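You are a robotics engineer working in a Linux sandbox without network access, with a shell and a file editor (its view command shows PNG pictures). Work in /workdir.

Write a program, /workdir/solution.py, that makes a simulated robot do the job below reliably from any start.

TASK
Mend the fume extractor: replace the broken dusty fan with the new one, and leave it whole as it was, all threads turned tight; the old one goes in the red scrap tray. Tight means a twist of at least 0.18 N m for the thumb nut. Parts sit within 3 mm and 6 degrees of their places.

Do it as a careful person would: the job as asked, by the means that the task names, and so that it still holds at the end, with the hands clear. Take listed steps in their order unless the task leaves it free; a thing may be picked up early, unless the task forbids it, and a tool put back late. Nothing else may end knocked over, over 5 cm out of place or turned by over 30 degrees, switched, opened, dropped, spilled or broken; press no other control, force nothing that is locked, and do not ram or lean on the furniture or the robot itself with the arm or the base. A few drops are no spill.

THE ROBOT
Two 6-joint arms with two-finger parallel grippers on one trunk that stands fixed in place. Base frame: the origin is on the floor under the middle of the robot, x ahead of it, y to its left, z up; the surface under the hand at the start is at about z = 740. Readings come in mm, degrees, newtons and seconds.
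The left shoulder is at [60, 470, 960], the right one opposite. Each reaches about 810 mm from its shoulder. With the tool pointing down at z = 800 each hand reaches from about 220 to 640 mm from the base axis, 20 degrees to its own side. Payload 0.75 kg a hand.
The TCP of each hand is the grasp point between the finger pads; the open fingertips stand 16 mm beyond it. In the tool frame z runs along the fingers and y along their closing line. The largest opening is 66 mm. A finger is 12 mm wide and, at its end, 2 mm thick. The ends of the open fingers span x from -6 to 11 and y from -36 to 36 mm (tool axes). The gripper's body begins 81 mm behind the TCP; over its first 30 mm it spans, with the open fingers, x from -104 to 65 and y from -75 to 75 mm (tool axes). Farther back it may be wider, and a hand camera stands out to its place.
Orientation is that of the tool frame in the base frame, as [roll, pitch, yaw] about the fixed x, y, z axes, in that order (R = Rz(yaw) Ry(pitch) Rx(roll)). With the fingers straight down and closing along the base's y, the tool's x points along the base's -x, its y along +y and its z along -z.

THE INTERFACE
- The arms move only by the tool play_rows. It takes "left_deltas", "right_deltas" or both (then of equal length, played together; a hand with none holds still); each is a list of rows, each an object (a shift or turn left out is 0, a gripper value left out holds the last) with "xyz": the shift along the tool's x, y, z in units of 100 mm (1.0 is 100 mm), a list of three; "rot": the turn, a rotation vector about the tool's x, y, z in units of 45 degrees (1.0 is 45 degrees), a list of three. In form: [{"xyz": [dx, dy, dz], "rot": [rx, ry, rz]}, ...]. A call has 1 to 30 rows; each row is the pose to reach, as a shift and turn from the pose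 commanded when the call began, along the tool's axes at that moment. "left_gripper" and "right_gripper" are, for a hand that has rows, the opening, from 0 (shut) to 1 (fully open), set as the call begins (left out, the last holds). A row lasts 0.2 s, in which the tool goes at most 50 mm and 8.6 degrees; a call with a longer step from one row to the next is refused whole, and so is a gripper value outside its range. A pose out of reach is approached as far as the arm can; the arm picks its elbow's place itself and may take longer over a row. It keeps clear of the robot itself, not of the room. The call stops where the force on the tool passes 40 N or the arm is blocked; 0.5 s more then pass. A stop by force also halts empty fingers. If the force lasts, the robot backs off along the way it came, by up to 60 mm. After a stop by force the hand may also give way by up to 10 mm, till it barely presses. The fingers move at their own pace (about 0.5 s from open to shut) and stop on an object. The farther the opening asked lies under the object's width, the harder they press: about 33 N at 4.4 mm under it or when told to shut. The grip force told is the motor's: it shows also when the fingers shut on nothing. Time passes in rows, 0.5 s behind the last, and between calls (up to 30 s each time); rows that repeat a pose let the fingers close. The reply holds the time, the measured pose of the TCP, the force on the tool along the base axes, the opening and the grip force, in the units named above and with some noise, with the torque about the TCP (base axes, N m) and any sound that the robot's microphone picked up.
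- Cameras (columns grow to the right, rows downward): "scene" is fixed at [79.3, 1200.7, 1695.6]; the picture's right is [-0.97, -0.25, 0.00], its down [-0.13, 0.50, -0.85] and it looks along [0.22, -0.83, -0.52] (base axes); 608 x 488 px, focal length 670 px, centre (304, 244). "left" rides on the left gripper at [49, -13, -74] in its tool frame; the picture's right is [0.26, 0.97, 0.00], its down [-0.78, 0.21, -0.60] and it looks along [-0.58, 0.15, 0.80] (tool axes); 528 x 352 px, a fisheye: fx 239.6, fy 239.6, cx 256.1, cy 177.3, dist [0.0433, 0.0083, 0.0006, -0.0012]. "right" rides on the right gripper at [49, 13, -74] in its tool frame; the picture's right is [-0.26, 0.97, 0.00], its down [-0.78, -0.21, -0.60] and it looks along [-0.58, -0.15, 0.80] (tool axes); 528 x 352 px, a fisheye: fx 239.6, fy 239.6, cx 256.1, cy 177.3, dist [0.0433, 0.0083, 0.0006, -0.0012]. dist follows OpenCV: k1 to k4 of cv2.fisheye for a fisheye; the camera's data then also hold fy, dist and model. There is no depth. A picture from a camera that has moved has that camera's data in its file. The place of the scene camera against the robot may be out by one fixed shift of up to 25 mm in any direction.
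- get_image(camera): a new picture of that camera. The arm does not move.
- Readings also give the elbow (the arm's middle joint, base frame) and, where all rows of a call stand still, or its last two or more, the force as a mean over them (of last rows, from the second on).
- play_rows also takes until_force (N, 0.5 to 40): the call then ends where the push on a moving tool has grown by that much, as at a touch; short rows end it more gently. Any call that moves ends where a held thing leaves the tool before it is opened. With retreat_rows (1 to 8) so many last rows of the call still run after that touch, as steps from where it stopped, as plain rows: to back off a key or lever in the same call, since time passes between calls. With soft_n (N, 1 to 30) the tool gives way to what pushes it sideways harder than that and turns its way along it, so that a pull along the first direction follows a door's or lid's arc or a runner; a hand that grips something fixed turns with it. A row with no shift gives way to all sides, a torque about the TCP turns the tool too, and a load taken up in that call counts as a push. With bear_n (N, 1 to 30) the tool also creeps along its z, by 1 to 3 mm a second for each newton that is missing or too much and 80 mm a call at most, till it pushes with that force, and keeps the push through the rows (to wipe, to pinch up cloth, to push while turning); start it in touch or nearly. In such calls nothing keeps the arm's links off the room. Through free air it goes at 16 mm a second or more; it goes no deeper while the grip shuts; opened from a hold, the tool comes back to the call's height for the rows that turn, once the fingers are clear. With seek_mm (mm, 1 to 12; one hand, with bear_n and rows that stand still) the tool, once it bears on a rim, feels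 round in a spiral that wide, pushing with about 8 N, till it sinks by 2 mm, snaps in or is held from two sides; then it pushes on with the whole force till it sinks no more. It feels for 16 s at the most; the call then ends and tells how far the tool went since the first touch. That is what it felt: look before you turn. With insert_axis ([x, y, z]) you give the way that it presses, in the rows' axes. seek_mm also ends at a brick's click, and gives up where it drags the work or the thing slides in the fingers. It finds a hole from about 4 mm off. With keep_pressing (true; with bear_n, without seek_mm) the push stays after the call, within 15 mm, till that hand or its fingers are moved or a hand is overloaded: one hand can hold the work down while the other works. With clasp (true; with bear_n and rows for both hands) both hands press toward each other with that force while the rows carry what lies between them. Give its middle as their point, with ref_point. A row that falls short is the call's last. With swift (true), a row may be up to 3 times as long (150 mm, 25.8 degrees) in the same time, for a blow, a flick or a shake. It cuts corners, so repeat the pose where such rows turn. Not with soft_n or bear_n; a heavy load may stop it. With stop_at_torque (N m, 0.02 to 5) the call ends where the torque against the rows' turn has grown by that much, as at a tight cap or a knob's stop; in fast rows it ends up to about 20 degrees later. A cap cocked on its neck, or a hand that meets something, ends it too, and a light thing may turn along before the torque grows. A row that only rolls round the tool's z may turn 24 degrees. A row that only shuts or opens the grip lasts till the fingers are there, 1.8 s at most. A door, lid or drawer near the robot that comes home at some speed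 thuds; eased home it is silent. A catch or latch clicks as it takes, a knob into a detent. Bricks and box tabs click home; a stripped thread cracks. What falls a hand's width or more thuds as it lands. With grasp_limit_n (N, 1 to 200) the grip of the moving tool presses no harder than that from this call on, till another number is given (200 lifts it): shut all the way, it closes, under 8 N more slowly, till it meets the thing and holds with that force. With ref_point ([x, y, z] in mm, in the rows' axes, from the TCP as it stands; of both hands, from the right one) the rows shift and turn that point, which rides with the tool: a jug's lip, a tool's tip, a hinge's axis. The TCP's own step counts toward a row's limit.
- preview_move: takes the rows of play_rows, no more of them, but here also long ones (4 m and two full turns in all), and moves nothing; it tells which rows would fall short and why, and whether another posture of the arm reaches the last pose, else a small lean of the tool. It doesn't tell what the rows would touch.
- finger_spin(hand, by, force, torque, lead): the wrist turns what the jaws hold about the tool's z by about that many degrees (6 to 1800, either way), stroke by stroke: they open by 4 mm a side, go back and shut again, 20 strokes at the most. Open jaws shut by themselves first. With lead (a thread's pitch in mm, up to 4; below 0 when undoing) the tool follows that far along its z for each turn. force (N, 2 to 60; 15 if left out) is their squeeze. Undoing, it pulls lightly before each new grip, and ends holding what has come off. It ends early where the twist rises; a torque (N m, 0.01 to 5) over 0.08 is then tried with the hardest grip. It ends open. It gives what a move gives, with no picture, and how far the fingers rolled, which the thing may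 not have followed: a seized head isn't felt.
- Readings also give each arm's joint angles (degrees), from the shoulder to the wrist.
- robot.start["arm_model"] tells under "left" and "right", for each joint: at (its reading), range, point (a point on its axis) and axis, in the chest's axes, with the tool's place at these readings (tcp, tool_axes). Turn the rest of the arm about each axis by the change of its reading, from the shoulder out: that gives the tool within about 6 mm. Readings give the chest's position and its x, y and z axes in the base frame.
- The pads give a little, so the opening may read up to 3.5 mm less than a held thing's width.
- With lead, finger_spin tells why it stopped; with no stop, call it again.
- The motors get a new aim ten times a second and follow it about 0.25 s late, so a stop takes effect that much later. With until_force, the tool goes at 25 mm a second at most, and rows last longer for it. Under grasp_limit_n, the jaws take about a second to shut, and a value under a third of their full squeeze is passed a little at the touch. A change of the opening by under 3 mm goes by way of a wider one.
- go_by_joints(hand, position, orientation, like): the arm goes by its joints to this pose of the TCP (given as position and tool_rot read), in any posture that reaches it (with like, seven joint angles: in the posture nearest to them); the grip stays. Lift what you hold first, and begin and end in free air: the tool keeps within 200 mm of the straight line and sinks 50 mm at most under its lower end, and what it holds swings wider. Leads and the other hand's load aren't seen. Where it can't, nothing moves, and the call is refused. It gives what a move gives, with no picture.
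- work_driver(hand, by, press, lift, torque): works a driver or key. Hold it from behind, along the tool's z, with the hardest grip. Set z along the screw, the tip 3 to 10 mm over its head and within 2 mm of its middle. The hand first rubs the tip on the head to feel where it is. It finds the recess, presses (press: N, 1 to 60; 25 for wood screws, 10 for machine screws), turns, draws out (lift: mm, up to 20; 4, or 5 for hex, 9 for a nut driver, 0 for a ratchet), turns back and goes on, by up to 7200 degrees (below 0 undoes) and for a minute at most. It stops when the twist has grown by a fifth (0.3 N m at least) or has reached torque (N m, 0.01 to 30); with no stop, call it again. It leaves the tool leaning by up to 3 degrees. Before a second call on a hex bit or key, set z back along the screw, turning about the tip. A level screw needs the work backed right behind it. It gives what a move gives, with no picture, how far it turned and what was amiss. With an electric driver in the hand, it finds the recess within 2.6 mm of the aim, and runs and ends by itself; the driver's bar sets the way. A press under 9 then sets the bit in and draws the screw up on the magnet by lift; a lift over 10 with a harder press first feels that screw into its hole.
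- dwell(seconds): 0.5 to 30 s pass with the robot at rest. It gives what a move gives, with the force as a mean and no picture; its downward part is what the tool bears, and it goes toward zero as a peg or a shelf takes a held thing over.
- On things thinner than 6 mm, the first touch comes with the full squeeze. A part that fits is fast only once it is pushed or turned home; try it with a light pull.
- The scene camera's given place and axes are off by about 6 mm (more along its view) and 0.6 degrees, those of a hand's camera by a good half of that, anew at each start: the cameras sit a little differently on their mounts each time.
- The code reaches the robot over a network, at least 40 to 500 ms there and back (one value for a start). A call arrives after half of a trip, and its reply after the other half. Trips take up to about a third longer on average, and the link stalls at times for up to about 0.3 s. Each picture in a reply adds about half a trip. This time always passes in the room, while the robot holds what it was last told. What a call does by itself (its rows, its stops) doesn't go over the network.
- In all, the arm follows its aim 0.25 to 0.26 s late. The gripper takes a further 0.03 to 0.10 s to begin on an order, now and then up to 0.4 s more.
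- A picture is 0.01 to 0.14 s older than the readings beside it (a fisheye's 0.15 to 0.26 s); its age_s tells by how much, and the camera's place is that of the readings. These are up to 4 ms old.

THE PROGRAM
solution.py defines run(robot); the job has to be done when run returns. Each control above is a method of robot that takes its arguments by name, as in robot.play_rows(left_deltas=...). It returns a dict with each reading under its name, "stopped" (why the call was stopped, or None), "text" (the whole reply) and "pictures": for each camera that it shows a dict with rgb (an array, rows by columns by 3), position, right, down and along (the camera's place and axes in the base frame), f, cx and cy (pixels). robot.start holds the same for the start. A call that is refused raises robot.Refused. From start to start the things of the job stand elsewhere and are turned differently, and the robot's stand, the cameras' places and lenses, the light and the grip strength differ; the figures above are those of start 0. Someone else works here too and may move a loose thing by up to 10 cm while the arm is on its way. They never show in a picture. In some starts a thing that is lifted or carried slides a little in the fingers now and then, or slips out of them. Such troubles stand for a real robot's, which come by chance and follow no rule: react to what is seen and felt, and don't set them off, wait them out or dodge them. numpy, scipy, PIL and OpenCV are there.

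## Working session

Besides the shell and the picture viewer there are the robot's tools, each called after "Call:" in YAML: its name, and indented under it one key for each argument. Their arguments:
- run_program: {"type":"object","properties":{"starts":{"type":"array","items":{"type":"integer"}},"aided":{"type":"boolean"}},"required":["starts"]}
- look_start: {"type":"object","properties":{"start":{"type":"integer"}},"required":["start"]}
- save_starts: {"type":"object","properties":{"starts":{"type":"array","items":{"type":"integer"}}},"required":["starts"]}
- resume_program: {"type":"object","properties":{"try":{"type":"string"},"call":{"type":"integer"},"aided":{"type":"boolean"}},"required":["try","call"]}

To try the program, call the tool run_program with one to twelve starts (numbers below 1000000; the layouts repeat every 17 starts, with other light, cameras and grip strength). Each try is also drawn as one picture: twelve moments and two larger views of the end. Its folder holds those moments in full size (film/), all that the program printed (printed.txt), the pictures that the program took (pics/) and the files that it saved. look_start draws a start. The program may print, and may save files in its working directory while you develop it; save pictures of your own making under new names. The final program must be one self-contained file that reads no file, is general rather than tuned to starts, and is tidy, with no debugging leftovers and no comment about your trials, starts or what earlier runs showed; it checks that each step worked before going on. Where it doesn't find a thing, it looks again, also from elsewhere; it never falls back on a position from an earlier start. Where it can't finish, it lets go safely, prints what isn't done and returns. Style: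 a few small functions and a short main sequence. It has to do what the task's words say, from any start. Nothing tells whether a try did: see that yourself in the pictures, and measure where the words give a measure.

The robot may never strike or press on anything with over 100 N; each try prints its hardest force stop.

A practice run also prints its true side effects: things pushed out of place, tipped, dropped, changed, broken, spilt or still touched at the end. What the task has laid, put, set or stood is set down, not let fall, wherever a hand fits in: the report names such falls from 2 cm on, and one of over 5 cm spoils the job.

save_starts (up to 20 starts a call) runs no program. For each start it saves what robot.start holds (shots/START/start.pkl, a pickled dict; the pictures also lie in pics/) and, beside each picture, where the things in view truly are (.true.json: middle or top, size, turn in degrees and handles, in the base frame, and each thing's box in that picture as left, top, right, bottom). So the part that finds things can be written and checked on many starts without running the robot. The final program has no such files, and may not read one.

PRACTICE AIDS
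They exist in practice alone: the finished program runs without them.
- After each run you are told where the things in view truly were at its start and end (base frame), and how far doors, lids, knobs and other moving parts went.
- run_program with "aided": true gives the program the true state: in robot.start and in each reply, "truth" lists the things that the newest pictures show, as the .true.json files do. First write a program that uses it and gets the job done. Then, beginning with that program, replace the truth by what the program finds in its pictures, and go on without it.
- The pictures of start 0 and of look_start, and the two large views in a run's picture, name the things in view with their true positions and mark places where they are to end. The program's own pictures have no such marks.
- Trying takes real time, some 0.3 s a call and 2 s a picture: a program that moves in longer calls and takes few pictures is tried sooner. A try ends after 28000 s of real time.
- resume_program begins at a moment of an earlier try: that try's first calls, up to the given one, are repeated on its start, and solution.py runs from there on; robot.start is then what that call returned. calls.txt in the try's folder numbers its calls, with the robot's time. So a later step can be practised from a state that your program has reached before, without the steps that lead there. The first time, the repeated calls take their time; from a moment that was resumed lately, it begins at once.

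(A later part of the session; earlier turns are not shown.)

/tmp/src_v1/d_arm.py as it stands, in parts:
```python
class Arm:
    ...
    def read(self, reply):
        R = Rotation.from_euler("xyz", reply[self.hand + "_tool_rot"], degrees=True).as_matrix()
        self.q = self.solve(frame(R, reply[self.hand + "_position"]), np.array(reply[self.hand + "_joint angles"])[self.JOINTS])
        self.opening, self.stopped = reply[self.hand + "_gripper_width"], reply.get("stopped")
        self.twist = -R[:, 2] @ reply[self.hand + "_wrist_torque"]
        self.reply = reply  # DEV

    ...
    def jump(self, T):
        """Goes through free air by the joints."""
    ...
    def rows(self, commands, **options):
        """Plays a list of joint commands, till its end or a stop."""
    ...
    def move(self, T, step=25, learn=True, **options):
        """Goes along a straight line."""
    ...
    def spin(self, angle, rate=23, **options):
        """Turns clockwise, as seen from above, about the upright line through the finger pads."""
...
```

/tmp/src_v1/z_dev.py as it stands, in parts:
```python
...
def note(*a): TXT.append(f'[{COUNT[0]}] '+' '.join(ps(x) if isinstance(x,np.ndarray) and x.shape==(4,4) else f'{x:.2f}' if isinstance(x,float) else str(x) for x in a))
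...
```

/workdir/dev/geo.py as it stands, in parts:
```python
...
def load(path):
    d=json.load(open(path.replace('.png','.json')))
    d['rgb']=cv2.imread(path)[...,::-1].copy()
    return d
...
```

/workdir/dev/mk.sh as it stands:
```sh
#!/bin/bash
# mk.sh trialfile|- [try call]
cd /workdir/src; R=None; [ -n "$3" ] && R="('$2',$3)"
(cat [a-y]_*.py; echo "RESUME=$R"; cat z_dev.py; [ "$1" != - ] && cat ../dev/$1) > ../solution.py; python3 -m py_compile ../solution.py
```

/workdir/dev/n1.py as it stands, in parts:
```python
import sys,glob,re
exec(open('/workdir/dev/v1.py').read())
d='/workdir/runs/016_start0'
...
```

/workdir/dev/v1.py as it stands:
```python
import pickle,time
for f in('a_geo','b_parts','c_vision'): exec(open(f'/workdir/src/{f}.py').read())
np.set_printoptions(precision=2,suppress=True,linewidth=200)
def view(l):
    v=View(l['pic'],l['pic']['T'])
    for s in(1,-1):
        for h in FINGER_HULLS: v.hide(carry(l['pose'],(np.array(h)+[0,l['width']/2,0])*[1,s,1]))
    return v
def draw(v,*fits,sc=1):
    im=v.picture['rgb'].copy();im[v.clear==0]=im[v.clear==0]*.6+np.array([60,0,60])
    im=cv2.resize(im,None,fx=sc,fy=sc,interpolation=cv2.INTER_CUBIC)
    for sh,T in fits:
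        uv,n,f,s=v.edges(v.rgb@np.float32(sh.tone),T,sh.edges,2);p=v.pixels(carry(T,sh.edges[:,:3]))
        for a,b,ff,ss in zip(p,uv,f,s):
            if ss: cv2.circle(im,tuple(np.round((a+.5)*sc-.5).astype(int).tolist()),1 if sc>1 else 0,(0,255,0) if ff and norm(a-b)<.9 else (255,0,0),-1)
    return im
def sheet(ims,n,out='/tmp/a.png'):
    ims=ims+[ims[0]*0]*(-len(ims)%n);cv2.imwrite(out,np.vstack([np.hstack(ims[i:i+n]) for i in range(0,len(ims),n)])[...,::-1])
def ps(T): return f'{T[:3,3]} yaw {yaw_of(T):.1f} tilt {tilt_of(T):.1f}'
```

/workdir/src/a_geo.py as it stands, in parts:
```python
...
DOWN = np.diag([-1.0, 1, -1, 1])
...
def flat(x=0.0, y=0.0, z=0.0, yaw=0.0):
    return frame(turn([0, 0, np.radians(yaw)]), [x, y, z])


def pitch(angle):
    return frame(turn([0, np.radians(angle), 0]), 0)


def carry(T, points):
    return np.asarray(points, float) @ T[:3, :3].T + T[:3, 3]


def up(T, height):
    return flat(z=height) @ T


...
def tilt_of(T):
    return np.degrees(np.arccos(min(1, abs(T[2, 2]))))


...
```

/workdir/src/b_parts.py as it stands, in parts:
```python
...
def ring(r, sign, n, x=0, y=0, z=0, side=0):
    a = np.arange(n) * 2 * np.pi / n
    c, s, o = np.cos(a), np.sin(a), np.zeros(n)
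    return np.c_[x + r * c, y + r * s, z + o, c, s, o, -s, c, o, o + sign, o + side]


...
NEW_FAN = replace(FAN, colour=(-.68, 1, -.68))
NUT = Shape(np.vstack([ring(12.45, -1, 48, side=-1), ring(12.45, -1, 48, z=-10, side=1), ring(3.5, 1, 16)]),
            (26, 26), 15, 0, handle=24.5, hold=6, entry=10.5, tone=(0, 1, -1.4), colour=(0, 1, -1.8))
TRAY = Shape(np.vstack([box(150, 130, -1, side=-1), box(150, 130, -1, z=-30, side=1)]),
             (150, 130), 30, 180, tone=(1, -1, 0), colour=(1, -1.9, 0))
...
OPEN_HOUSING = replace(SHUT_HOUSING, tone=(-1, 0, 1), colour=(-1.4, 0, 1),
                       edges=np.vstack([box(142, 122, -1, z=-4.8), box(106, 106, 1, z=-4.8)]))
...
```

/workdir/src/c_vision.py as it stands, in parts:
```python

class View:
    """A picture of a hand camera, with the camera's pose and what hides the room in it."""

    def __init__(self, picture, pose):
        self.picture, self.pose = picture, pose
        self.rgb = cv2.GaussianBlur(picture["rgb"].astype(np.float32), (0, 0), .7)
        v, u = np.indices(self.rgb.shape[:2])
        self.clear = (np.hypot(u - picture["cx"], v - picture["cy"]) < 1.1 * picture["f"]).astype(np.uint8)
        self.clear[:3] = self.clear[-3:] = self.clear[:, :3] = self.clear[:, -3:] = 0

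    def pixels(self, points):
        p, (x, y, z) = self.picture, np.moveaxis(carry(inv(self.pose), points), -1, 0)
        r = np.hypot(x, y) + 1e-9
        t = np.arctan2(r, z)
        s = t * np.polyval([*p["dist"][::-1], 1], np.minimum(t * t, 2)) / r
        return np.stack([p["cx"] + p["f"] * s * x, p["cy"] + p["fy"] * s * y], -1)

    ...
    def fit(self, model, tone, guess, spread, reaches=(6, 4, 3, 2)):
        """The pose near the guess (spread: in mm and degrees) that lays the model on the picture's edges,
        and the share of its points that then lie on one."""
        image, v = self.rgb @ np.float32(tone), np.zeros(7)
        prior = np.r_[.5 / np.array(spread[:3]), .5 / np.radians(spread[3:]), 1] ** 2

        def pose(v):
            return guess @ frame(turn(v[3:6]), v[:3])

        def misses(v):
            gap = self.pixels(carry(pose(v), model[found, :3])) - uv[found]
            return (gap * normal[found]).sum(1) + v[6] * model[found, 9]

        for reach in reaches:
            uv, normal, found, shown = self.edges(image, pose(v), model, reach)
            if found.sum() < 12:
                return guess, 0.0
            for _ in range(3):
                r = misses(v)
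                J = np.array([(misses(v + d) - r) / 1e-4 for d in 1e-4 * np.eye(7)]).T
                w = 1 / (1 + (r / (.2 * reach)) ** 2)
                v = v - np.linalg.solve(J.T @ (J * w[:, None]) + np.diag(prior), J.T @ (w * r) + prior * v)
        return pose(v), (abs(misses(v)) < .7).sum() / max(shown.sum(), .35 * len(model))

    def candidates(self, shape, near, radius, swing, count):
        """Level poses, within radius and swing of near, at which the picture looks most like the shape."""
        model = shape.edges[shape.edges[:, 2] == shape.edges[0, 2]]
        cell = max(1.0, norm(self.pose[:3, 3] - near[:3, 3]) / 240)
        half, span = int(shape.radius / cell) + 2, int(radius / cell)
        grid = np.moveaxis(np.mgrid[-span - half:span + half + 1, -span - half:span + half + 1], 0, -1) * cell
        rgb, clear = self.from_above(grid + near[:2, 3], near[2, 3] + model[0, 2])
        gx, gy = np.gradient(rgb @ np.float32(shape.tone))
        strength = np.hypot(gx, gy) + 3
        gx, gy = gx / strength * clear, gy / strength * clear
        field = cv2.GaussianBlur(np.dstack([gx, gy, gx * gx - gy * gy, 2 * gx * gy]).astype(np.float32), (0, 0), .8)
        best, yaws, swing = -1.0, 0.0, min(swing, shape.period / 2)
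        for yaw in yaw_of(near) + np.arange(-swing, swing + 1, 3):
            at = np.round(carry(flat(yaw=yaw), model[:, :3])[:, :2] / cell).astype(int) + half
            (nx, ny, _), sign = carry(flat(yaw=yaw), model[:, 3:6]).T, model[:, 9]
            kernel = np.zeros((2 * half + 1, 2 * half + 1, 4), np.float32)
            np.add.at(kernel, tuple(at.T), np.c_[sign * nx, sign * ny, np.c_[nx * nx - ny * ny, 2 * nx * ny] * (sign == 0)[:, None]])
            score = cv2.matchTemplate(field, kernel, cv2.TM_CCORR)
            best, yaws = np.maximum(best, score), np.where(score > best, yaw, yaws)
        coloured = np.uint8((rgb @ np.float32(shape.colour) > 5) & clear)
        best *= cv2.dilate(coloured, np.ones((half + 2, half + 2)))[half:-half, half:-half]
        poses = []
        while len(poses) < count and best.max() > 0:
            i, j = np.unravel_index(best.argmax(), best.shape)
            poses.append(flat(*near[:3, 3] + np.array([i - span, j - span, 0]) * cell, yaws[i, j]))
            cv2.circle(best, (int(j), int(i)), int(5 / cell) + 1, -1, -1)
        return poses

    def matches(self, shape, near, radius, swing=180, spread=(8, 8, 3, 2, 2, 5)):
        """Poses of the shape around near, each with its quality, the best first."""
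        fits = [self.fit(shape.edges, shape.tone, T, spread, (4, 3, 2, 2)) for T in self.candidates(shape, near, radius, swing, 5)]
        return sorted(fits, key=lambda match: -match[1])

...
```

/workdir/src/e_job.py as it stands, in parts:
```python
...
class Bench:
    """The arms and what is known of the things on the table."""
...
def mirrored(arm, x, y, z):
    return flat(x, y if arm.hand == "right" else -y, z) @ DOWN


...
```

View /tmp/a.png

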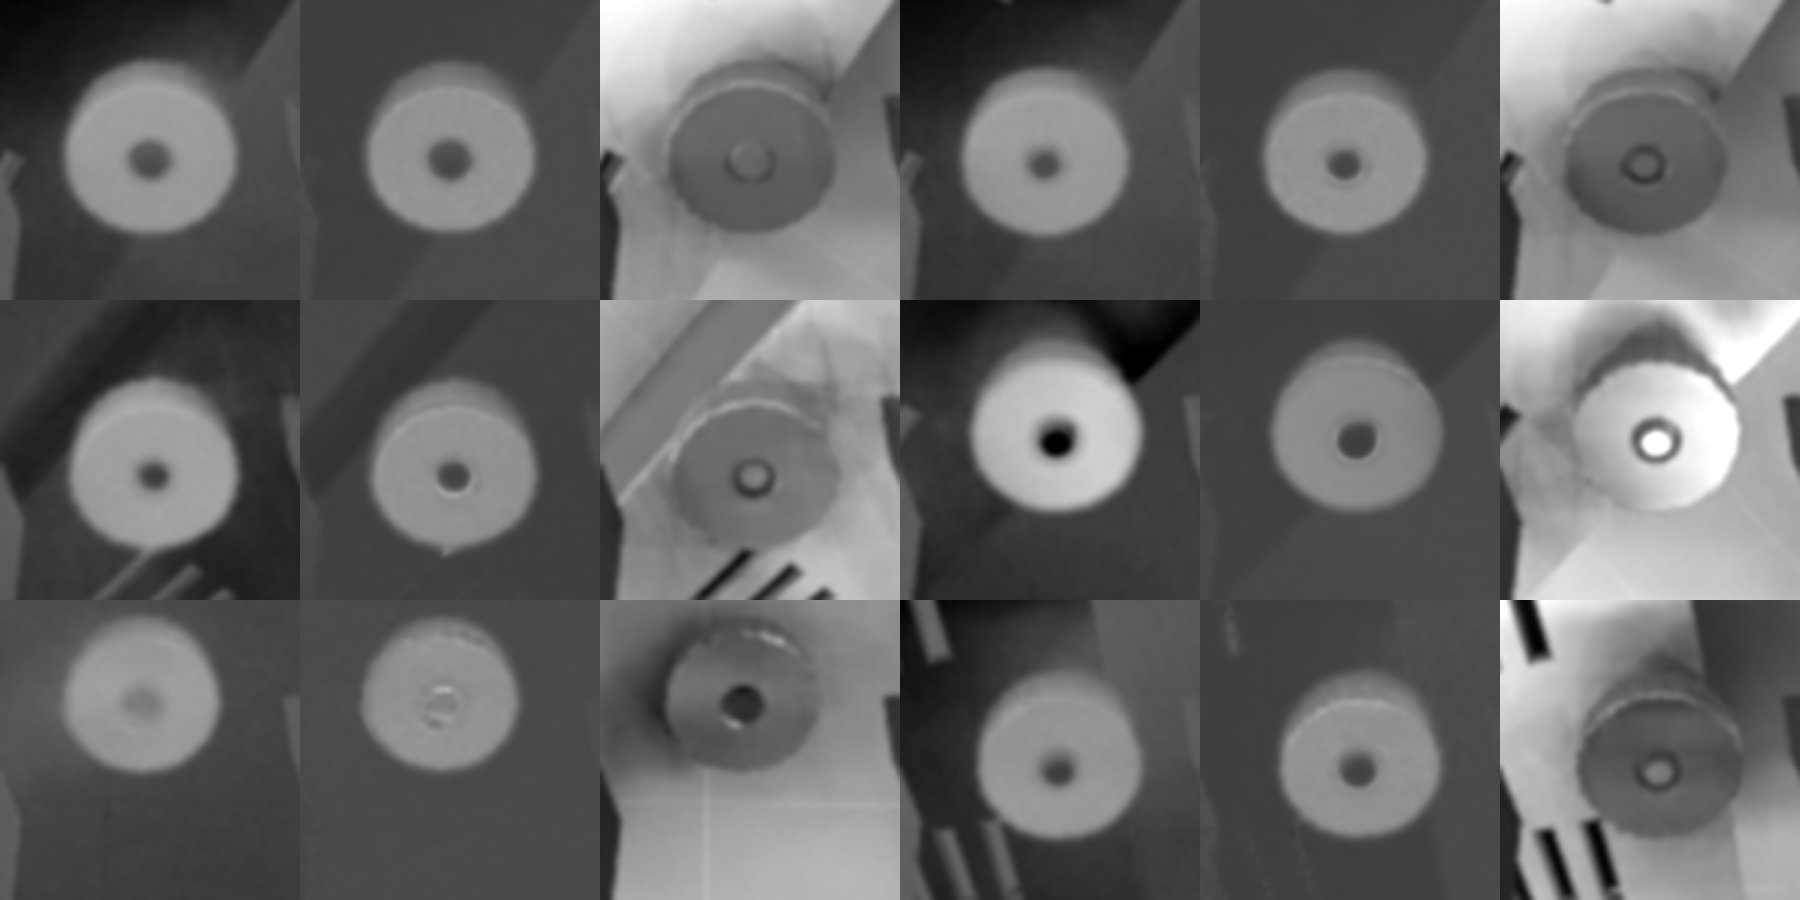

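```bash
cd /workdir; python3 - <<'E'
p='src/c_vision.py';s=open(p).read()
s=s.replace('''class View:
''','''def toned(rgb, weights):
    """A grey image. Weights that add up to 0 compare the colours' logarithms, which leaves out light and shade."""
    return (rgb if sum(weights) else 70 * np.log(rgb + 8)) @ np.float32(weights)


class View:
''').replace("image, v = self.rgb @ np.float32(tone), np.zeros(7)","image, v = toned(self.rgb, tone), np.zeros(7)").replace("np.gradient(rgb @ np.float32(shape.tone))","np.gradient(toned(rgb, shape.tone))")
open(p,'w').write(s)
p='src/b_parts.py';s=open(p).read()
s=s.replace("tone=(0, 1, -1.4)","tone=(0, 1, -1)");open(p,'w').write(s)
p='dev/v1.py';s=open(p).read()
s=s.replace("v.rgb@np.float32(sh.tone)","toned(v.rgb,sh.tone)");open(p,'w').write(s)
E
cat > dev/v3.py <<'E'
import sys,glob,re
exec(open('/workdir/dev/v1.py').read())
NAMES={'thumb nut':('thumb nut',7.5),'scrap tray':('red scrap tray',15),'extractor':('extractor housing',33)}
def cases(runs,name,kinds=('sight','confirm','search')):
    for r in runs:
      for d in sorted(glob.glob(f'/workdir/runs/{r}*')):
        L={l['call']:l for l in pickle.load(open(d+'/log.pkl','rb'))};st,C=pickle.load(open(d+'/calls.pkl','rb'))
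        for ln in open(d+'/log.txt'):
            m=re.match(r'\[(\d+)\] (\w+) '+name+r' \[(.*)\] yaw (\S+) tilt (\S+) (\S+)',ln)
            if m and m[2] in kinds:
                c=int(m[1]);p=np.array(m[3].split(),float);n,dz=NAMES[name]
                tr=[t for t in C[c-1][1].get('truth',[]) if t['name']==n and 'centre' in t]
                t=min(tr,key=lambda t:norm(np.array(t['centre'])-p)) if tr else None
                yield d[-11:],c,m[2],L[c],flat(*p,float(m[4])),float(m[6]),(None if t is None else flat(*np.array(t['centre'])+[0,0,dz],t['yaw']))
E
cat > dev/n2.py <<'E'
exec(open('/workdir/dev/v3.py').read())
ims=[];E=[]
for d,c,k,l,T,q,tr in cases(['016'],'thumb nut'):
    v=view(l);ms=v.matches(NUT,T,8,6)
    if not ms: print(c,'none');continue
    P,Q=ms[0];print(c,k,q,round(Q,2),(P-tr)[:3,3],round(tilt_of(P),1),len(ms));E.append((P-tr)[:3,3])
    if c in(46,63,92,186,209,258,331,337,684,839,864,924):
        u=v.pixels(P[:3,3]).astype(int)*4;ims.append(draw(v,(NUT,P),sc=4)[u[1]-190:u[1]+170,u[0]-180:u[0]+180])
print(np.mean(E,0),np.std(E,0));sheet(ims,4)
E
python3 dev/n2.py
```

```text
46 sight 0.45 0.77 [-1.56 -0.36 -2.6 ] 2.4 5
54 sight 0.5 0.58 [-1.05 -0.21 -1.65] 1.5 5
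63 sight 0.0 0.33 [-2.1  -0.8  -4.08] 1.3 5
76 sight 0.56 0.42 [-1.86 -0.68 -4.37] 1.5 5
84 sight 0.55 0.61 [-1.25 -0.93 -2.48] 1.5 5
92 sight 0.75 0.5 [-1.94 -0.88 -2.75] 3.3 5
100 sight 0.61 0.59 [-1.01 -0.48 -1.36] 1.1 5
108 sight 0.53 0.33 [-1.33 -0.89 -2.43] 3.4 5
116 sight 0.56 0.55 [-1.31 -0.29 -0.97] 3.1 5
142 sight 0.52 0.47 [ 0.29  0.51 -1.76] 1.4 5
157 sight 0.56 0.62 [-2.98 -0.18  0.97] 0.5 5
168 sight 0.45 0.61 [-0.1   0.08 -1.33] 1.5 5
177 sight 0.61 0.64 [-0.36  0.02 -2.68] 3.1 5
186 sight 0.0 0.38 [-0.32 -0.79 -4.17] 2.0 5
199 sight 0.59 0.38 [-0.36 -0.   -3.08] 3.0 5
209 sight 0.42 0.19 [-0.85 -2.12 -5.34] 1.3 5
221 sight 0.44 0.23 [-0.78 -1.12 -4.09] 1.9 5
234 sight 0.53 0.19 [-1.6  -2.8   3.56] 1.3 5
242 sight 0.47 0.45 [-0.33 -1.   -2.12] 2.1 5
250 sight 0.48 0.62 [ 0.34 -0.13 -1.31] 1.2 5
258 sight 0.72 0.48 [ 0.6   0.13 -0.11] 0.5 5
266 sight 0.64 0.62 [1.44 1.05 2.62] 2.4 5
291 sight 0.59 0.5 [0.87 0.88 0.38] 0.3 5
319 sight 0.22 0.45 [-2.28 -1.03  9.13] 1.6 5
322 search 0.55 0.55 [ 1.08 -0.84 -7.94] 0.7 5
325 confirm 0.56 0.56 [ 0.52 -0.16 -4.71] 1.1 5
327 sight 0.53 0.45 [ 0.47 -0.56 -4.41] 1.1 5
331 sight 0.44 0.34 [ 0.75 -0.63 -3.46] 2.8 5
334 sight 0.53 0.52 [ 1.15  0.14 -6.39] 0.7 5
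337 sight 0.72 0.45 [ 0.33 -0.58 -2.14] 3.1 5
353 sight 0.64 0.61 [-1.38 -0.7   0.11] 2.9 5
603 sight 0.53 0.58 [-2.97 -0.34  1.4 ] 1.4 5
625 sight 0.61 0.64 [-0.24 -0.57 -0.04] 1.3 5
634 sight 0.59 0.41 [-2.94 -0.01 -3.54] 1.7 5
643 sight 0.64 0.52 [-2.4   0.07 -3.18] 1.6 5
651 sight 0.62 0.58 [-1.96  0.09 -1.97] 1.6 5
659 sight 0.55 0.41 [-2.7  -0.1  -3.59] 1.5 5
668 sight 0.56 0.22 [-4.71  0.06  0.84] 0.5 5
676 sight 0.45 0.41 [-4.44  1.18 -6.58] 1.0 5
684 sight 0.41 0.55 [-2.38  0.79 -3.16] 1.4 5
697 sight 0.58 0.61 [-2.98  0.96 -4.09] 1.4 5
707 sight 0.53 0.72 [ 0.96  1.59 -2.52] 1.3 5
724 sight 0.7 0.56 [-1.09 -1.02 -1.83] 1.1 5
766 sight 0.67 0.56 [1.06 0.43 0.36] 0.7 5
775 sight 0.61 0.55 [0.37 0.5  0.51] 0.6 5
785 sight 0.45 0.39 [1.63 1.15 1.78] 0.2 5
793 sight 0.56 0.52 [-0.51  1.03 -1.38] 0.3 5
801 sight 0.5 0.33 [-1.97  0.76 -3.61] 2.2 5
809 sight 0.55 0.45 [-2.37  0.68 -4.63] 1.5 5
819 sight 0.55 0.45 [-3.23  0.34 -7.21] 0.8 5
829 sight 0.62 0.59 [-1.67  0.84 -3.41] 1.1 5
839 sight 0.23 0.44 [ 1.23  2.25 -2.09] 0.6 5
852 sight 0.61 0.72 [-0.94  0.89 -1.85] 1.2 5
864 sight 0.38 0.58 [ 1.28  2.17 -2.2 ] 1.1 5
877 sight 0.48 0.77 [-1.09  0.88 -1.9 ] 1.0 5
888 sight 0.33 0.5 [ 1.57  2.61 -2.99] 1.2 5
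901 sight 0.59 0.72 [-0.81  1.02 -1.85] 0.4 5
911 sight 0.44 0.53 [ 2.09  2.27 -2.5 ] 0.3 5
924 sight 0.39 0.72 [-0.57  0.95 -2.12] 0.3 5
[-0.83  0.1  -2.11] [1.55 1.02 2.69]
```

View /tmp/a.png

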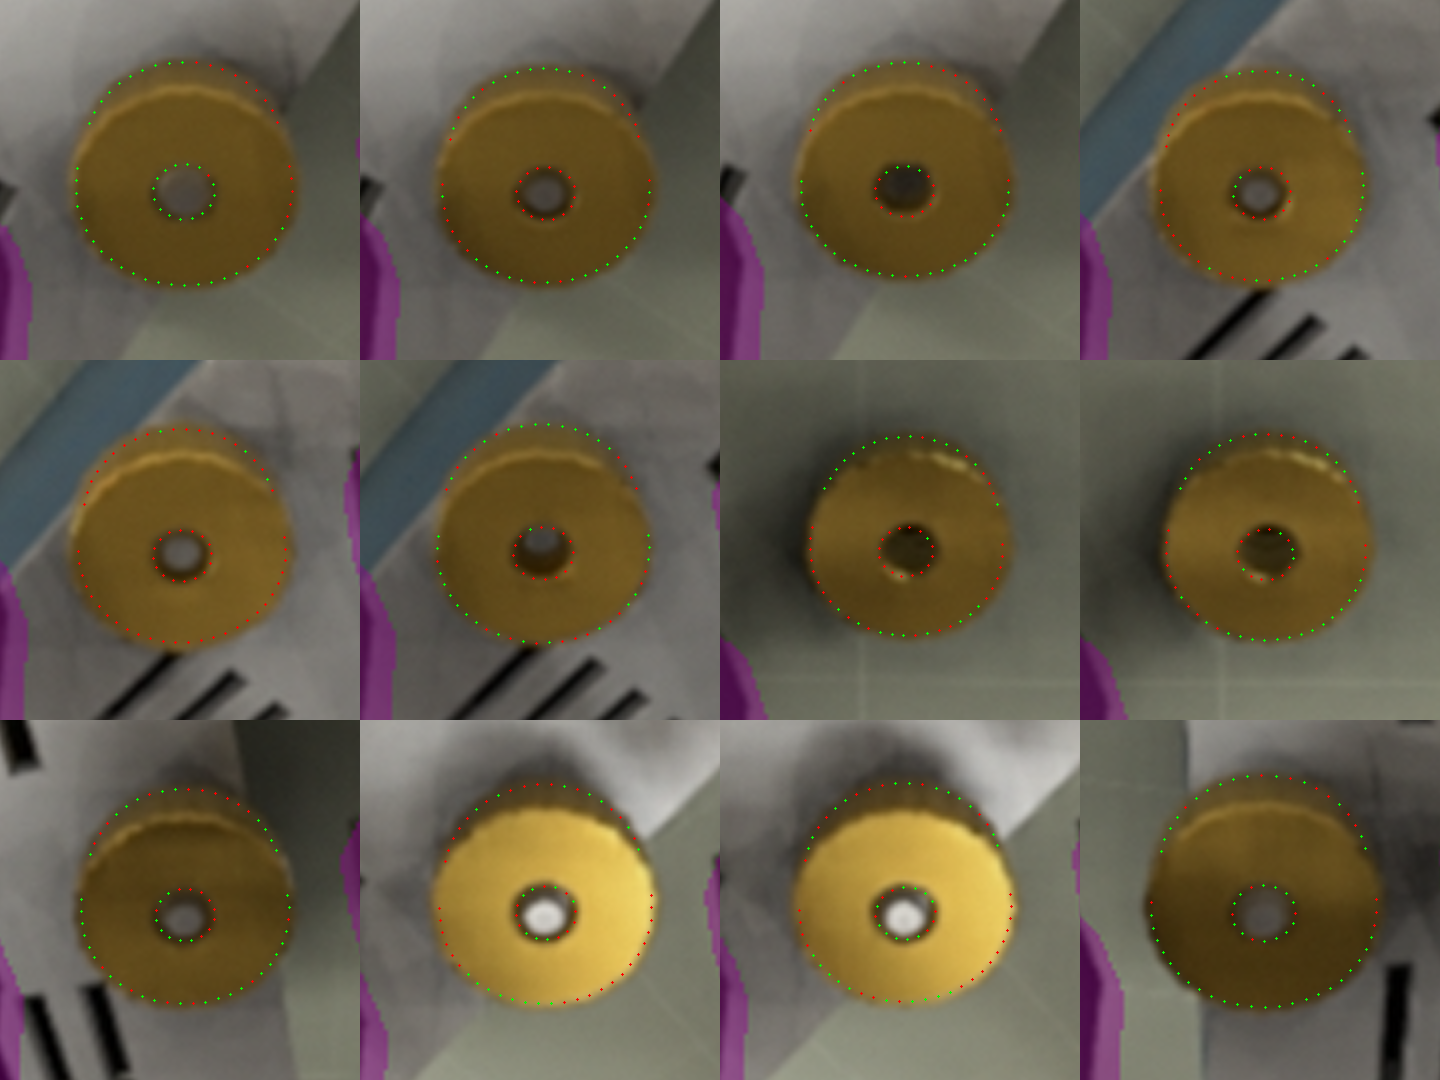

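```bash
cd /workdir; python3 - <<'E'
p='src/c_vision.py';s=open(p).read()
s=s.replace("+ v[6] * model[found, 9]","+ v[6] * model[found, 9] * sum(tone)");open(p,'w').write(s)
E
cat > dev/n3.py <<'E'
exec(open('/workdir/dev/v3.py').read())
cs=[(view(l),tr) for d,c,k,l,T,q,tr in cases(['016'],'thumb nut',('sight',)) if not 315<c<340][::2]
for r,zt,zl,rl in [(r,zt,zl,rl) for r in (12.45,12.8) for zt in (0,-1) for zl in (-7,-8,-9,-10) for rl in (r,)]:
    ed=np.vstack([ring(r,-1,48,z=zt,side=-1),ring(rl,-1,48,z=zl,side=1)])
    R=[v.fit(ed,NUT.tone,tr,(8,8,3,2,2,5),(4,3,2,2)) for v,tr in cs]
    E=np.array([(P-tr)[:3,3] for (P,q),(v,tr) in zip(R,cs)]);Q=[q for P,q in R]
    print(r,zt,zl,rl,'Q',np.mean(Q).round(2),np.min(Q).round(2),E.mean(0),E.std(0),np.mean([tilt_of(P) for P,q in R]).round(1))
E
python3 dev/n3.py
```

```text
12.45 0 -7 12.45 Q 0.68 0.54 [-0.09  0.44  1.23] [1.18 0.78 1.5 ] 1.3
12.45 0 -8 12.45 Q 0.69 0.58 [-0.24  0.38  0.8 ] [1.1  0.54 1.3 ] 0.8
12.45 0 -9 12.45 Q 0.73 0.52 [-0.37  0.33  0.08] [0.97 0.42 1.24] 0.6
12.45 0 -10 12.45 Q 0.73 0.54 [-0.44  0.3  -0.75] [1.04 0.58 1.06] 0.8
12.45 -1 -7 12.45 Q 0.63 0.44 [0.06 0.36 2.52] [1.21 0.93 1.73] 1.7
12.45 -1 -8 12.45 Q 0.66 0.52 [-0.15  0.43  2.34] [1.37 0.78 1.44] 1.4
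12.45 -1 -9 12.45 Q 0.7 0.58 [-0.23  0.38  1.78] [1.1  0.54 1.27] 0.8
12.45 -1 -10 12.45 Q 0.73 0.58 [-0.37  0.34  1.05] [0.97 0.42 1.2 ] 0.7
12.8 0 -7 12.8 Q 0.67 0.54 [-0.4   0.29 -0.98] [0.94 0.43 1.39] 1.4
12.8 0 -8 12.8 Q 0.7 0.6 [-0.55  0.23 -1.65] [1.01 0.55 1.27] 0.8
12.8 0 -9 12.8 Q 0.73 0.6 [-0.72  0.18 -2.43] [1.27 0.84 1.28] 0.6
12.8 0 -10 12.8 Q 0.73 0.52 [-0.79  0.15 -3.17] [1.67 1.17 1.15] 0.7
12.8 -1 -7 12.8 Q 0.63 0.5 [-0.24  0.39  0.69] [1.08 0.56 1.31] 1.7
12.8 -1 -8 12.8 Q 0.67 0.52 [-0.44  0.3  -0.06] [0.97 0.43 1.37] 1.4
12.8 -1 -9 12.8 Q 0.69 0.6 [-0.58  0.23 -0.69] [1.04 0.54 1.33] 0.9
12.8 -1 -10 12.8 Q 0.72 0.58 [-0.71  0.19 -1.48] [1.28 0.86 1.25] 0.6
```

```bash
cd /workdir; python3 - <<'E'
p='src/b_parts.py';s=open(p).read()
s=s.replace("ring(12.45, -1, 48, z=-10, side=1), ring(3.5, 1, 16)]","ring(12.45, -1, 48, z=-9.3, side=1)]");open(p,'w').write(s)
p='src/c_vision.py';s=open(p).read()
s=s.replace("(abs(misses(v)) < .7).sum()","(abs(misses(v)) < (.7 if sum(tone) else 1)).sum()");open(p,'w').write(s)
E
cat > dev/n4.py <<'E'
exec(open('/workdir/dev/v3.py').read())
ims=[]
E=[]
for d,c,k,l,T,q,tr in cases(['016'],'thumb nut'):
    P,Q=view(l).matches(NUT,T,8,6)[0];E.append(np.r_[(P-tr)[:3,3],Q])
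    if Q<.7 or k!='sight':print(c,k,Q,(P-tr)[:3,3])
print(np.mean(E,0),np.std(E,0))
for name,sh,lo,hi in(('scrap tray',TRAY,0,999),('extractor',OPEN_HOUSING,400,590)):
  for d,c,k,l,T,q,tr in cases(['016'],name):
    if not lo<c<hi or tr is None: continue
    v=view(l);P,Q=v.matches(sh,tr,15,12)[0];print(name,c,k,q,round(Q,2),(P-tr)[:3,3],(T-tr)[:3,3],round(tilt_of(P),1))
    if sh is TRAY: ims.append(draw(v,(sh,P)))
L={l['call']:l for l in pickle.load(open('/workdir/runs/016_start0/log.pkl','rb'))};st,C=pickle.load(open('/workdir/runs/016_start0/calls.pkl','rb'))
for c in (149,153,345,615,621,735,744,748,752,756,762):
    l=L[c];v=view(l);G=l['pose']@inv(flat(z=6)@DOWN)
    fs=[v.fit(NUT.edges,NUT.tone,l['pose']@flat(z=10)@pitch(a)@flat(z=-10)@inv(flat(z=6)@DOWN),(4,4,2,6,6,6)) for a in (0,-8,8,-18,18)]
    P,Q=max(fs,key=lambda m:m[1]);t=min([t for t in C[c-1][1]['truth'] if t['name']=='thumb nut'],key=lambda t:norm(t['centre']-P[:3,3]))
    print(c,[(round(q,2),round(tilt_of(p))) for p,q in fs],carry(P,[0,0,-7.5])-t['centre'],t.get('tilt'))
sheet(ims,3)
E
python3 dev/n4.py
```

```text
76 sight 0.6875 [-0.28  0.3  -0.73]
116 sight 0.6875 [-1.06  0.2  -0.84]
142 sight 0.6875 [-0.04  0.36 -1.2 ]
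168 sight 0.6666666666666666 [0.38 0.67 0.43]
258 sight 0.6875 [ 0.52 -0.02 -0.7 ]
291 sight 0.625 [0.49 0.59 1.32]
319 sight 0.6458333333333334 [-3.77 -0.92  7.45]
322 search 0.6666666666666666 [ 0.36  0.06 -4.63]
325 confirm 0.6875 [-0.17 -0.11 -3.07]
334 sight 0.6666666666666666 [-0.33 -0.23 -2.22]
337 sight 0.6875 [-0.74 -0.33 -0.65]
643 sight 0.6666666666666666 [-1.19  0.03 -1.49]
668 sight 0.6875 [-1.06 -0.26 -1.16]
697 sight 0.6875 [-1.16  0.63 -0.72]
785 sight 0.6875 [ 0.02  0.87 -1.74]
839 sight 0.6041666666666666 [-0.3   0.56  2.44]
864 sight 0.625 [0.24 0.54 0.99]
877 sight 0.6875 [-0.02  0.95 -0.27]
888 sight 0.6666666666666666 [-0.22  0.52  2.48]
[-0.38  0.29 -0.47  0.74] [0.92 0.5  1.54 0.06]
scrap tray 32 search 0.77 0.88 [ 4.28  4.26 -2.71] [ 5.04  3.84 -1.45] 5.1
scrap tray 35 confirm 0.94 0.76 [ 1.85  1.8  -1.82] [2.23 2.23 0.77] 0.5
scrap tray 443 sight 0.89 0.79 [ 1.84  1.76 -1.54] [1.99 2.16 0.4 ] 1.0
scrap tray 457 sight 0.41 0.41 [ 2.21  4.42 -2.25] [-7.48  4.52  0.22] 2.1
scrap tray 459 sight 0.4 0.41 [ 2.32  4.68 -2.43] [-7.27  4.54  0.25] 2.1
scrap tray 462 sight 0.58 0.53 [ 2.   7.9 -6.5] [1.58 4.11 1.09] 3.4
extractor 411 sight 0.81 0.6 [0.09 0.57 0.35] [ 0.24 -0.23 -0.03] 1.4
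extractor 440 sight 0.64 0.52 [0.21 1.23 0.21] [0.34 1.02 0.09] 0.8
extractor 481 sight 0.63 0.46 [0.23 0.94 0.26] [0.45 0.57 0.04] 0.5
extractor 494 sight 0.72 0.41 [-4.34 -0.11 -3.85] [0.56 0.65 0.26] 1.2
extractor 512 sight 0.64 0.47 [ 0.82  1.09 -0.04] [ 0.61  0.62 -0.16] 1.0
extractor 526 sight 0.71 0.54 [-10.71  -2.53  12.66] [-0.91 -0.04  1.01] 4.6
extractor 545 sight 0.79 0.63 [0.26 0.89 0.11] [ 0.34  0.44 -0.07] 0.7
extractor 575 sight 0.63 0.38 [-3.2  -2.27  3.94] [ 0.78  0.8  -1.47] 1.6
149 [(np.float64(0.79), 2), (np.float64(0.79), 2), (np.float64(0.88), 2), (np.float64(0.71), 22), (np.float64(0.88), 3)] [-3.16 -0.1  -0.22] 0
153 [(np.float64(0.85), 4), (np.float64(0.82), 6), (np.float64(0.76), 2), (np.float64(0.65), 20), (np.float64(0.71), 2)] [-2.48 -0.4  -0.16] 0
345 [(np.float64(0.8), 1), (np.float64(0.8), 2), (np.float64(0.8), 2), (np.float64(0.8), 15), (np.float64(0.71), 3)] [-2.01  0.37 -0.88] 0
615 [(np.float64(0.66), 1), (np.float64(0.74), 3), (np.float64(0.68), 2), (np.float64(0.74), 22), (np.float64(0.69), 7)] [-0.41 -0.04  0.54] 1
621 [(np.float64(0.76), 2), (np.float64(0.79), 3), (np.float64(0.76), 6), (np.float64(0.74), 14), (np.float64(0.85), 6)] [-1.09 -0.88  0.63] 0
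735 [(np.float64(0.79), 0), (np.float64(0.82), 4), (np.float64(0.76), 1), (np.float64(0.71), 19), (np.float64(0.85), 2)] [ 1.13  0.62 -0.5 ] 1
744 [(np.float64(0.88), 7), (np.float64(0.85), 7), (np.float64(0.79), 8), (0.0, 25), (np.float64(0.85), 9)] [ 1.55  1.25 -1.93] 10
748 [(np.float64(0.91), 3), (np.float64(0.91), 2), (np.float64(0.91), 3), (0.0, 33), (np.float64(0.86), 3)] [ 1.72  1.16 -0.99] 3
752 [(np.float64(0.77), 3), (np.float64(0.76), 3), (np.float64(0.8), 2), (0.0, 39), (np.float64(0.77), 2)] [ 1.76  0.86 -1.92] 2
756 [(np.float64(0.71), 9), (np.float64(0.74), 9), (np.float64(0.83), 8), (0.0, 40), (np.float64(0.71), 8)] [ 3.04  2.22 -1.19] 2
762 [(np.float64(0.85), 2), (np.float64(0.83), 3), (np.float64(0.86), 1), (0.0, 40), (np.float64(0.92), 1)] [ 2.13  1.15 -0.71] 0
```

View /tmp/a.png

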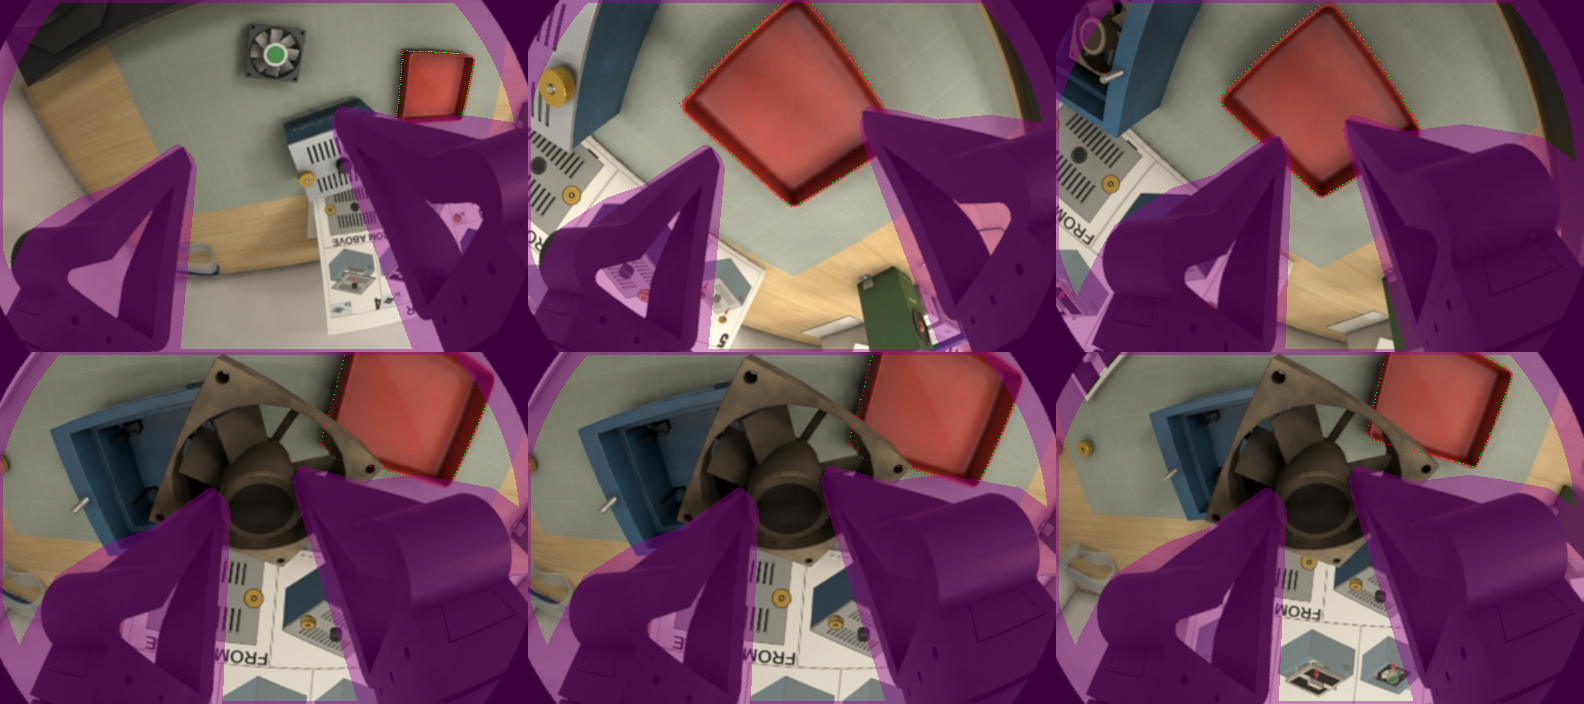

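```bash
cd /workdir; cat > dev/t5.py <<'E'
def trial(robot):
    b=Bench(robot);a=b.right
    def band(tag):
        out=[]
        for s in (1,-1,1,-1):
            c=a.command+s*np.array([3,4,3,3,3,3.])
            a.rows([a.command+(c-a.command)*t for t in (.25,.5,.75,1,1,1)]);out.append(a.command-a.q)
        note(tag,'\n',np.array(out[1:]))
    a.jump(mirrored(a,430,-250,950));band('start')
    for k in range(2):
        a.move(up(a.pose,-20 if k==0 else 20),5);note('lag before',a.command-a.q,a.pose[:3,3])
        a.spin(100,stop_at_torque=.02);note(a.stopped,a.pose[:3,3]);a.read(robot.dwell(seconds=1));note(a.pose[:3,3],a.command-a.q)
        band('after stop')
    a.move(up(a.pose,-60),10,until_force=.5);note(a.stopped,a.pose[:3,3]);band('after force')
    a.jump(mirrored(a,430,-250,950));note(a.command-a.q);band('after jump')
E
dev/mk.sh t5.py
```

```text
(no output)
```

Call:
run_program:
  starts: [0]
  aided: true

```text
start 0: the program crashed; ended at 32 s after 20 calls; force stops 0; side effects: none; picture: runs/017_start0/film.png
truly, at the start (base frame, mm): extractor housing middle [449.0, -167.0, 789.0], turned -81.0 degrees; new fan middle [275.0, -235.0, 758.0], turned 161.0 degrees; carbon filter middle [449.0, -167.0, 805.0], turned -81.0 degrees; extractor grille middle [449.0, -167.0, 828.0], turned -81.0 degrees; thumb nut middle [439.0, -105.0, 829.0], turned -81.0 degrees; thumb nut middle [458.0, -228.0, 829.0], turned -81.0 degrees; scrap top [375.0, 46.0, 744.0], turned -95.0 degrees; red scrap tray middle [375.0, 46.0, 755.0], turned -95.0 degrees; leaflet middle [657.0, -20.0, 873.0], turned -97.0 degrees; green plug middle [384.0, 396.0, 746.0], turned -90.0 degrees
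truly, at the end (base frame, mm): extractor housing middle [449.0, -167.0, 789.0], turned -81.0 degrees; new fan middle [275.0, -235.0, 758.0], turned 161.0 degrees; carbon filter middle [449.0, -167.0, 805.0], turned -81.0 degrees; extractor grille middle [449.0, -167.0, 828.0], turned -81.0 degrees; thumb nut middle [439.0, -105.0, 829.0], turned -81.0 degrees; thumb nut middle [458.0, -228.0, 829.0], turned -81.0 degrees; scrap top [375.0, 46.0, 744.0], turned -95.0 degrees; red scrap tray middle [375.0, 46.0, 755.0], turned -95.0 degrees; leaflet middle [657.0, -20.0, 873.0], turned -97.0 degrees; green plug middle [384.0, 396.0, 746.0], turned -90.0 degrees; safety goggles middle [730.0, -567.0, 777.0], turned -105.0 degrees
Traceback (most recent call last):
  File "solution.py", line 994, in run
    try: (globals().get('trial') or _run)(tap)
         ~~~~~~~~~~~~~~~~~~~~~~~~~~~~~~~~^^^^^
  File "solution.py", line 1011, in trial
    a.move(up(a.pose,-60),10,until_force=.5);note(a.stopped,a.pose[:3,3]);band('after force')
    ~~~~~~^^^^^^^^^^^^^^^^^^^^^^^^^^^^^^^^^^
  File "solution.py", line 423, in move
    self.follow(poses, learn, **options)
    ~~~~~~~~~~~^^^^^^^^^^^^^^^^^^^^^^^^^
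  File "solution.py", line 407, in follow
    self.rows(commands + commands[-1:], **options)
    ~~~~~~~~~^^^^^^^^^^^^^^^^^^^^^^^^^^^^^^^^^^^^^
  File "solution.py", line 391, in rows
    self.play_rows([{"xyz": (S[:3, 3] / 100).tolist(), "rot": (rotvec(S[:3, :3]) * 4 / np.pi).tolist()}
    ~~~~~~~~~~~~~~^^^^^^^^^^^^^^^^^^^^^^^^^^^^^^^^^^^^^^^^^^^^^^^^^^^^^^^^^^^^^^^^^^^^^^^^^^^^^^^^^^^^^
  File "solution.py", line 379, in play_rows
    self.read(self.robot.play_rows(**{self.hand + "_deltas": rows}, **options))
              ~~~~~~~~~~~~~~~~~~~~^^^^^^^^^^^^^^^^^^^^^^^^^^^^^^^^^^^^^^^^^^^^
  File "solution.py", line 985, in call
    else: r=getattr(s.robot,name)(**kw)
            ~~~~~~~~~~~~~~~~~~~~~^^^^^^
Refused: row 1 steps farther than a row can; nothing moved
```

```bash
cd /workdir; cut -c1-200 runs/017*/log.txt
```

```text
[0] mount right [-0.02  1.24  0.79] 0.89
[0] mount left [-2.91 -0.79 -0.81] 0.94
[5] start 
 [[-0.21 -2.63 -0.28 -0.15 -0.52 -0.35]
 [ 0.27 -0.08  0.06  0.11  0.47  0.47]
 [-0.04 -2.31 -0.67 -0.26 -0.27 -0.06]]
[6] lag before [-0.04 -0.02 -0.   -0.1  -0.17 -0.12] [ 427.  -251.   922.6]
[7] None [ 426.6 -251.6  919.9]
[8] [ 426.6 -251.7  919.7] [-0.07 -0.25 -0.25  0.06  0.08  0.38]
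[12] after stop 
 [[-0.18 -2.42 -0.38 -0.09 -0.53  0.05]
 [ 0.14 -0.5   0.42  0.15  0.23 -0.02]
 [-0.12 -2.32 -0.81  0.01  0.1  -0.32]]
[13] lag before [-0.12 -2.16 -1.07  0.06  0.74 -0.32] [ 422.2 -253.9  921.6]
[14]   >> play_rows ['right hand out of reach, approached as far as the arm can: row 3 (row 3: joint 6 at its end (1 is at the shoulder); short by 2.0 mm and 15.0 degrees)']
[14] None [ 422.6 -255.2  923.7]
[15] [ 423.6 -255.3  925. ] [ 0.21 -2.04 -0.56 -0.07  0.11 55.3 ]
[16]   >> play_rows ['right hand out of reach, approached as far as the arm can: row 1 (row 1: joint 6 at its end (1 is at the shoulder); short by 7.0 mm and 1.0 degrees)']
[19] after stop 
 [[ 3.27 -1.95  6.65 -7.   -1.01 60.56]
 [ 3.41  2.07  1.68  3.44  3.09 58.56]
 [ 3.2  -1.85  7.06 -7.02 -1.33 60.46]]
[19] cpu 1.46
```

```bash
cd /workdir; cat > dev/t5.py <<'E'
def trial(robot):
    b=Bench(robot);a=b.right
    def band(tag):
        out=[]
        for s in (1,-1,1,-1,1,-1):
            c=a.command+s*np.array([3,4,3,3,3,3.])
            a.rows([a.command+(c-a.command)*t for t in (.25,.5,.75,1,1,1)]);out.append(a.command-a.q)
        note(tag,'\n',np.mean(out[::2],0),np.mean(out[1::2],0))
    a.jump(mirrored(a,330,-450,900));band('start')
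    for k in range(2):
        a.move(up(a.pose,-170),10,until_force=8);note(a.stopped,a.pose[:3,3]);a.move(up(a.pose,130),20,False);band('after force')
    a.jump(mirrored(a,330,-450,900));note(a.command-a.q);band('after jump')
    a.move(up(a.pose,-20),5);a.move(up(a.pose,60),10,until_force=.5);note(a.stopped,a.pose[:3,3]);band('after force up')
E
dev/mk.sh t5.py
```

```text
(no output)
```

Call:
run_program:
  starts: [0]
  aided: true

```text
start 0: the program ran to its end; ended at 78 s after 38 calls; force stops 0; side effects: none; picture: runs/018_start0/film.png
truly, at the start (base frame, mm): extractor housing middle [449.0, -167.0, 789.0], turned -81.0 degrees; new fan middle [275.0, -235.0, 758.0], turned 161.0 degrees; carbon filter middle [449.0, -167.0, 805.0], turned -81.0 degrees; extractor grille middle [449.0, -167.0, 828.0], turned -81.0 degrees; thumb nut middle [439.0, -105.0, 829.0], turned -81.0 degrees; thumb nut middle [458.0, -228.0, 829.0], turned -81.0 degrees; scrap top [375.0, 46.0, 744.0], turned -95.0 degrees; red scrap tray middle [375.0, 46.0, 755.0], turned -95.0 degrees; leaflet middle [657.0, -20.0, 873.0], turned -97.0 degrees; green plug middle [384.0, 396.0, 746.0], turned -90.0 degrees
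truly, at the end (base frame, mm): extractor housing middle [449.0, -167.0, 789.0], turned -81.0 degrees; new fan middle [275.0, -235.0, 758.0], turned 161.0 degrees; carbon filter middle [449.0, -167.0, 805.0], turned -81.0 degrees; extractor grille middle [449.0, -167.0, 828.0], turned -81.0 degrees; thumb nut middle [439.0, -105.0, 829.0], turned -81.0 degrees; thumb nut middle [458.0, -228.0, 829.0], turned -81.0 degrees; scrap top [375.0, 46.0, 744.0], turned -95.0 degrees; red scrap tray middle [375.0, 46.0, 755.0], turned -95.0 degrees; leaflet middle [657.0, -20.0, 873.0], turned -97.0 degrees; safety goggles middle [730.0, -567.0, 777.0], turned -105.0 degrees; green plug middle [384.0, 396.0, 746.0], turned -90.0 degrees
```

```bash
cd /workdir; cut -c1-200 runs/018*/log.txt
```

```text
[0] mount right [-0.02  1.24  0.79] 0.89
[0] mount left [-2.91 -0.79 -0.81] 0.94
[7] start 
 [ 0.13  0.17  0.02  0.19  0.33 -0.02] [-0.25 -1.62 -0.61 -0.02 -0.46 -0.34]
[8]   >> play_rows ["stopped in row 16 (right hand): the force on the tool changed by as much as was asked; the commanded pose now lies on the row's line, as far along as the tool got"]
[8] stopped in row 16 (right hand): the force on the tool changed by as much as was asked; the commanded pose now lies on the row's line, as far along as the tool got [ 327.2 -450.6  756.9]
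[15] after force 
 [0.09 0.59 0.29 0.24 0.29 0.13] [ 0.08 -0.92 -0.74 -0.35 -0.26  0.29]
[16]   >> play_rows ["stopped in row 16 (right hand): the force on the tool changed by as much as was asked; the commanded pose now lies on the row's line, as far along as the tool got"]
[16] stopped in row 16 (right hand): the force on the tool changed by as much as was asked; the commanded pose now lies on the row's line, as far along as the tool got [ 329.7 -448.1  757.1]
[23] after force 
 [-0.08  0.58  0.25  0.4   0.44 -0.02] [-0.29 -0.89 -0.61 -0.03 -0.42 -0.18]
[24] [-0.2  -0.46 -0.98 -0.17  0.61 -0.1 ]
[30] after jump 
 [0.12 0.06 0.26 0.22 0.21 0.11] [-0.13 -1.47 -0.62 -0.21 -0.52 -0.18]
[32]   >> play_rows ["stopped in row 1 (right hand): the force on the tool changed by as much as was asked; the commanded pose now lies on the row's line, as far along as the tool got"]
[32] stopped in row 1 (right hand): the force on the tool changed by as much as was asked; the commanded pose now lies on the row's line, as far along as the tool got [ 323.4 -450.6  879.9]
[38] after force up 
 [0.12 0.58 0.54 0.09 0.03 0.25] [-0.21 -1.03 -0.4  -0.13 -0.33 -0.03]
[38] cpu 1.67
```

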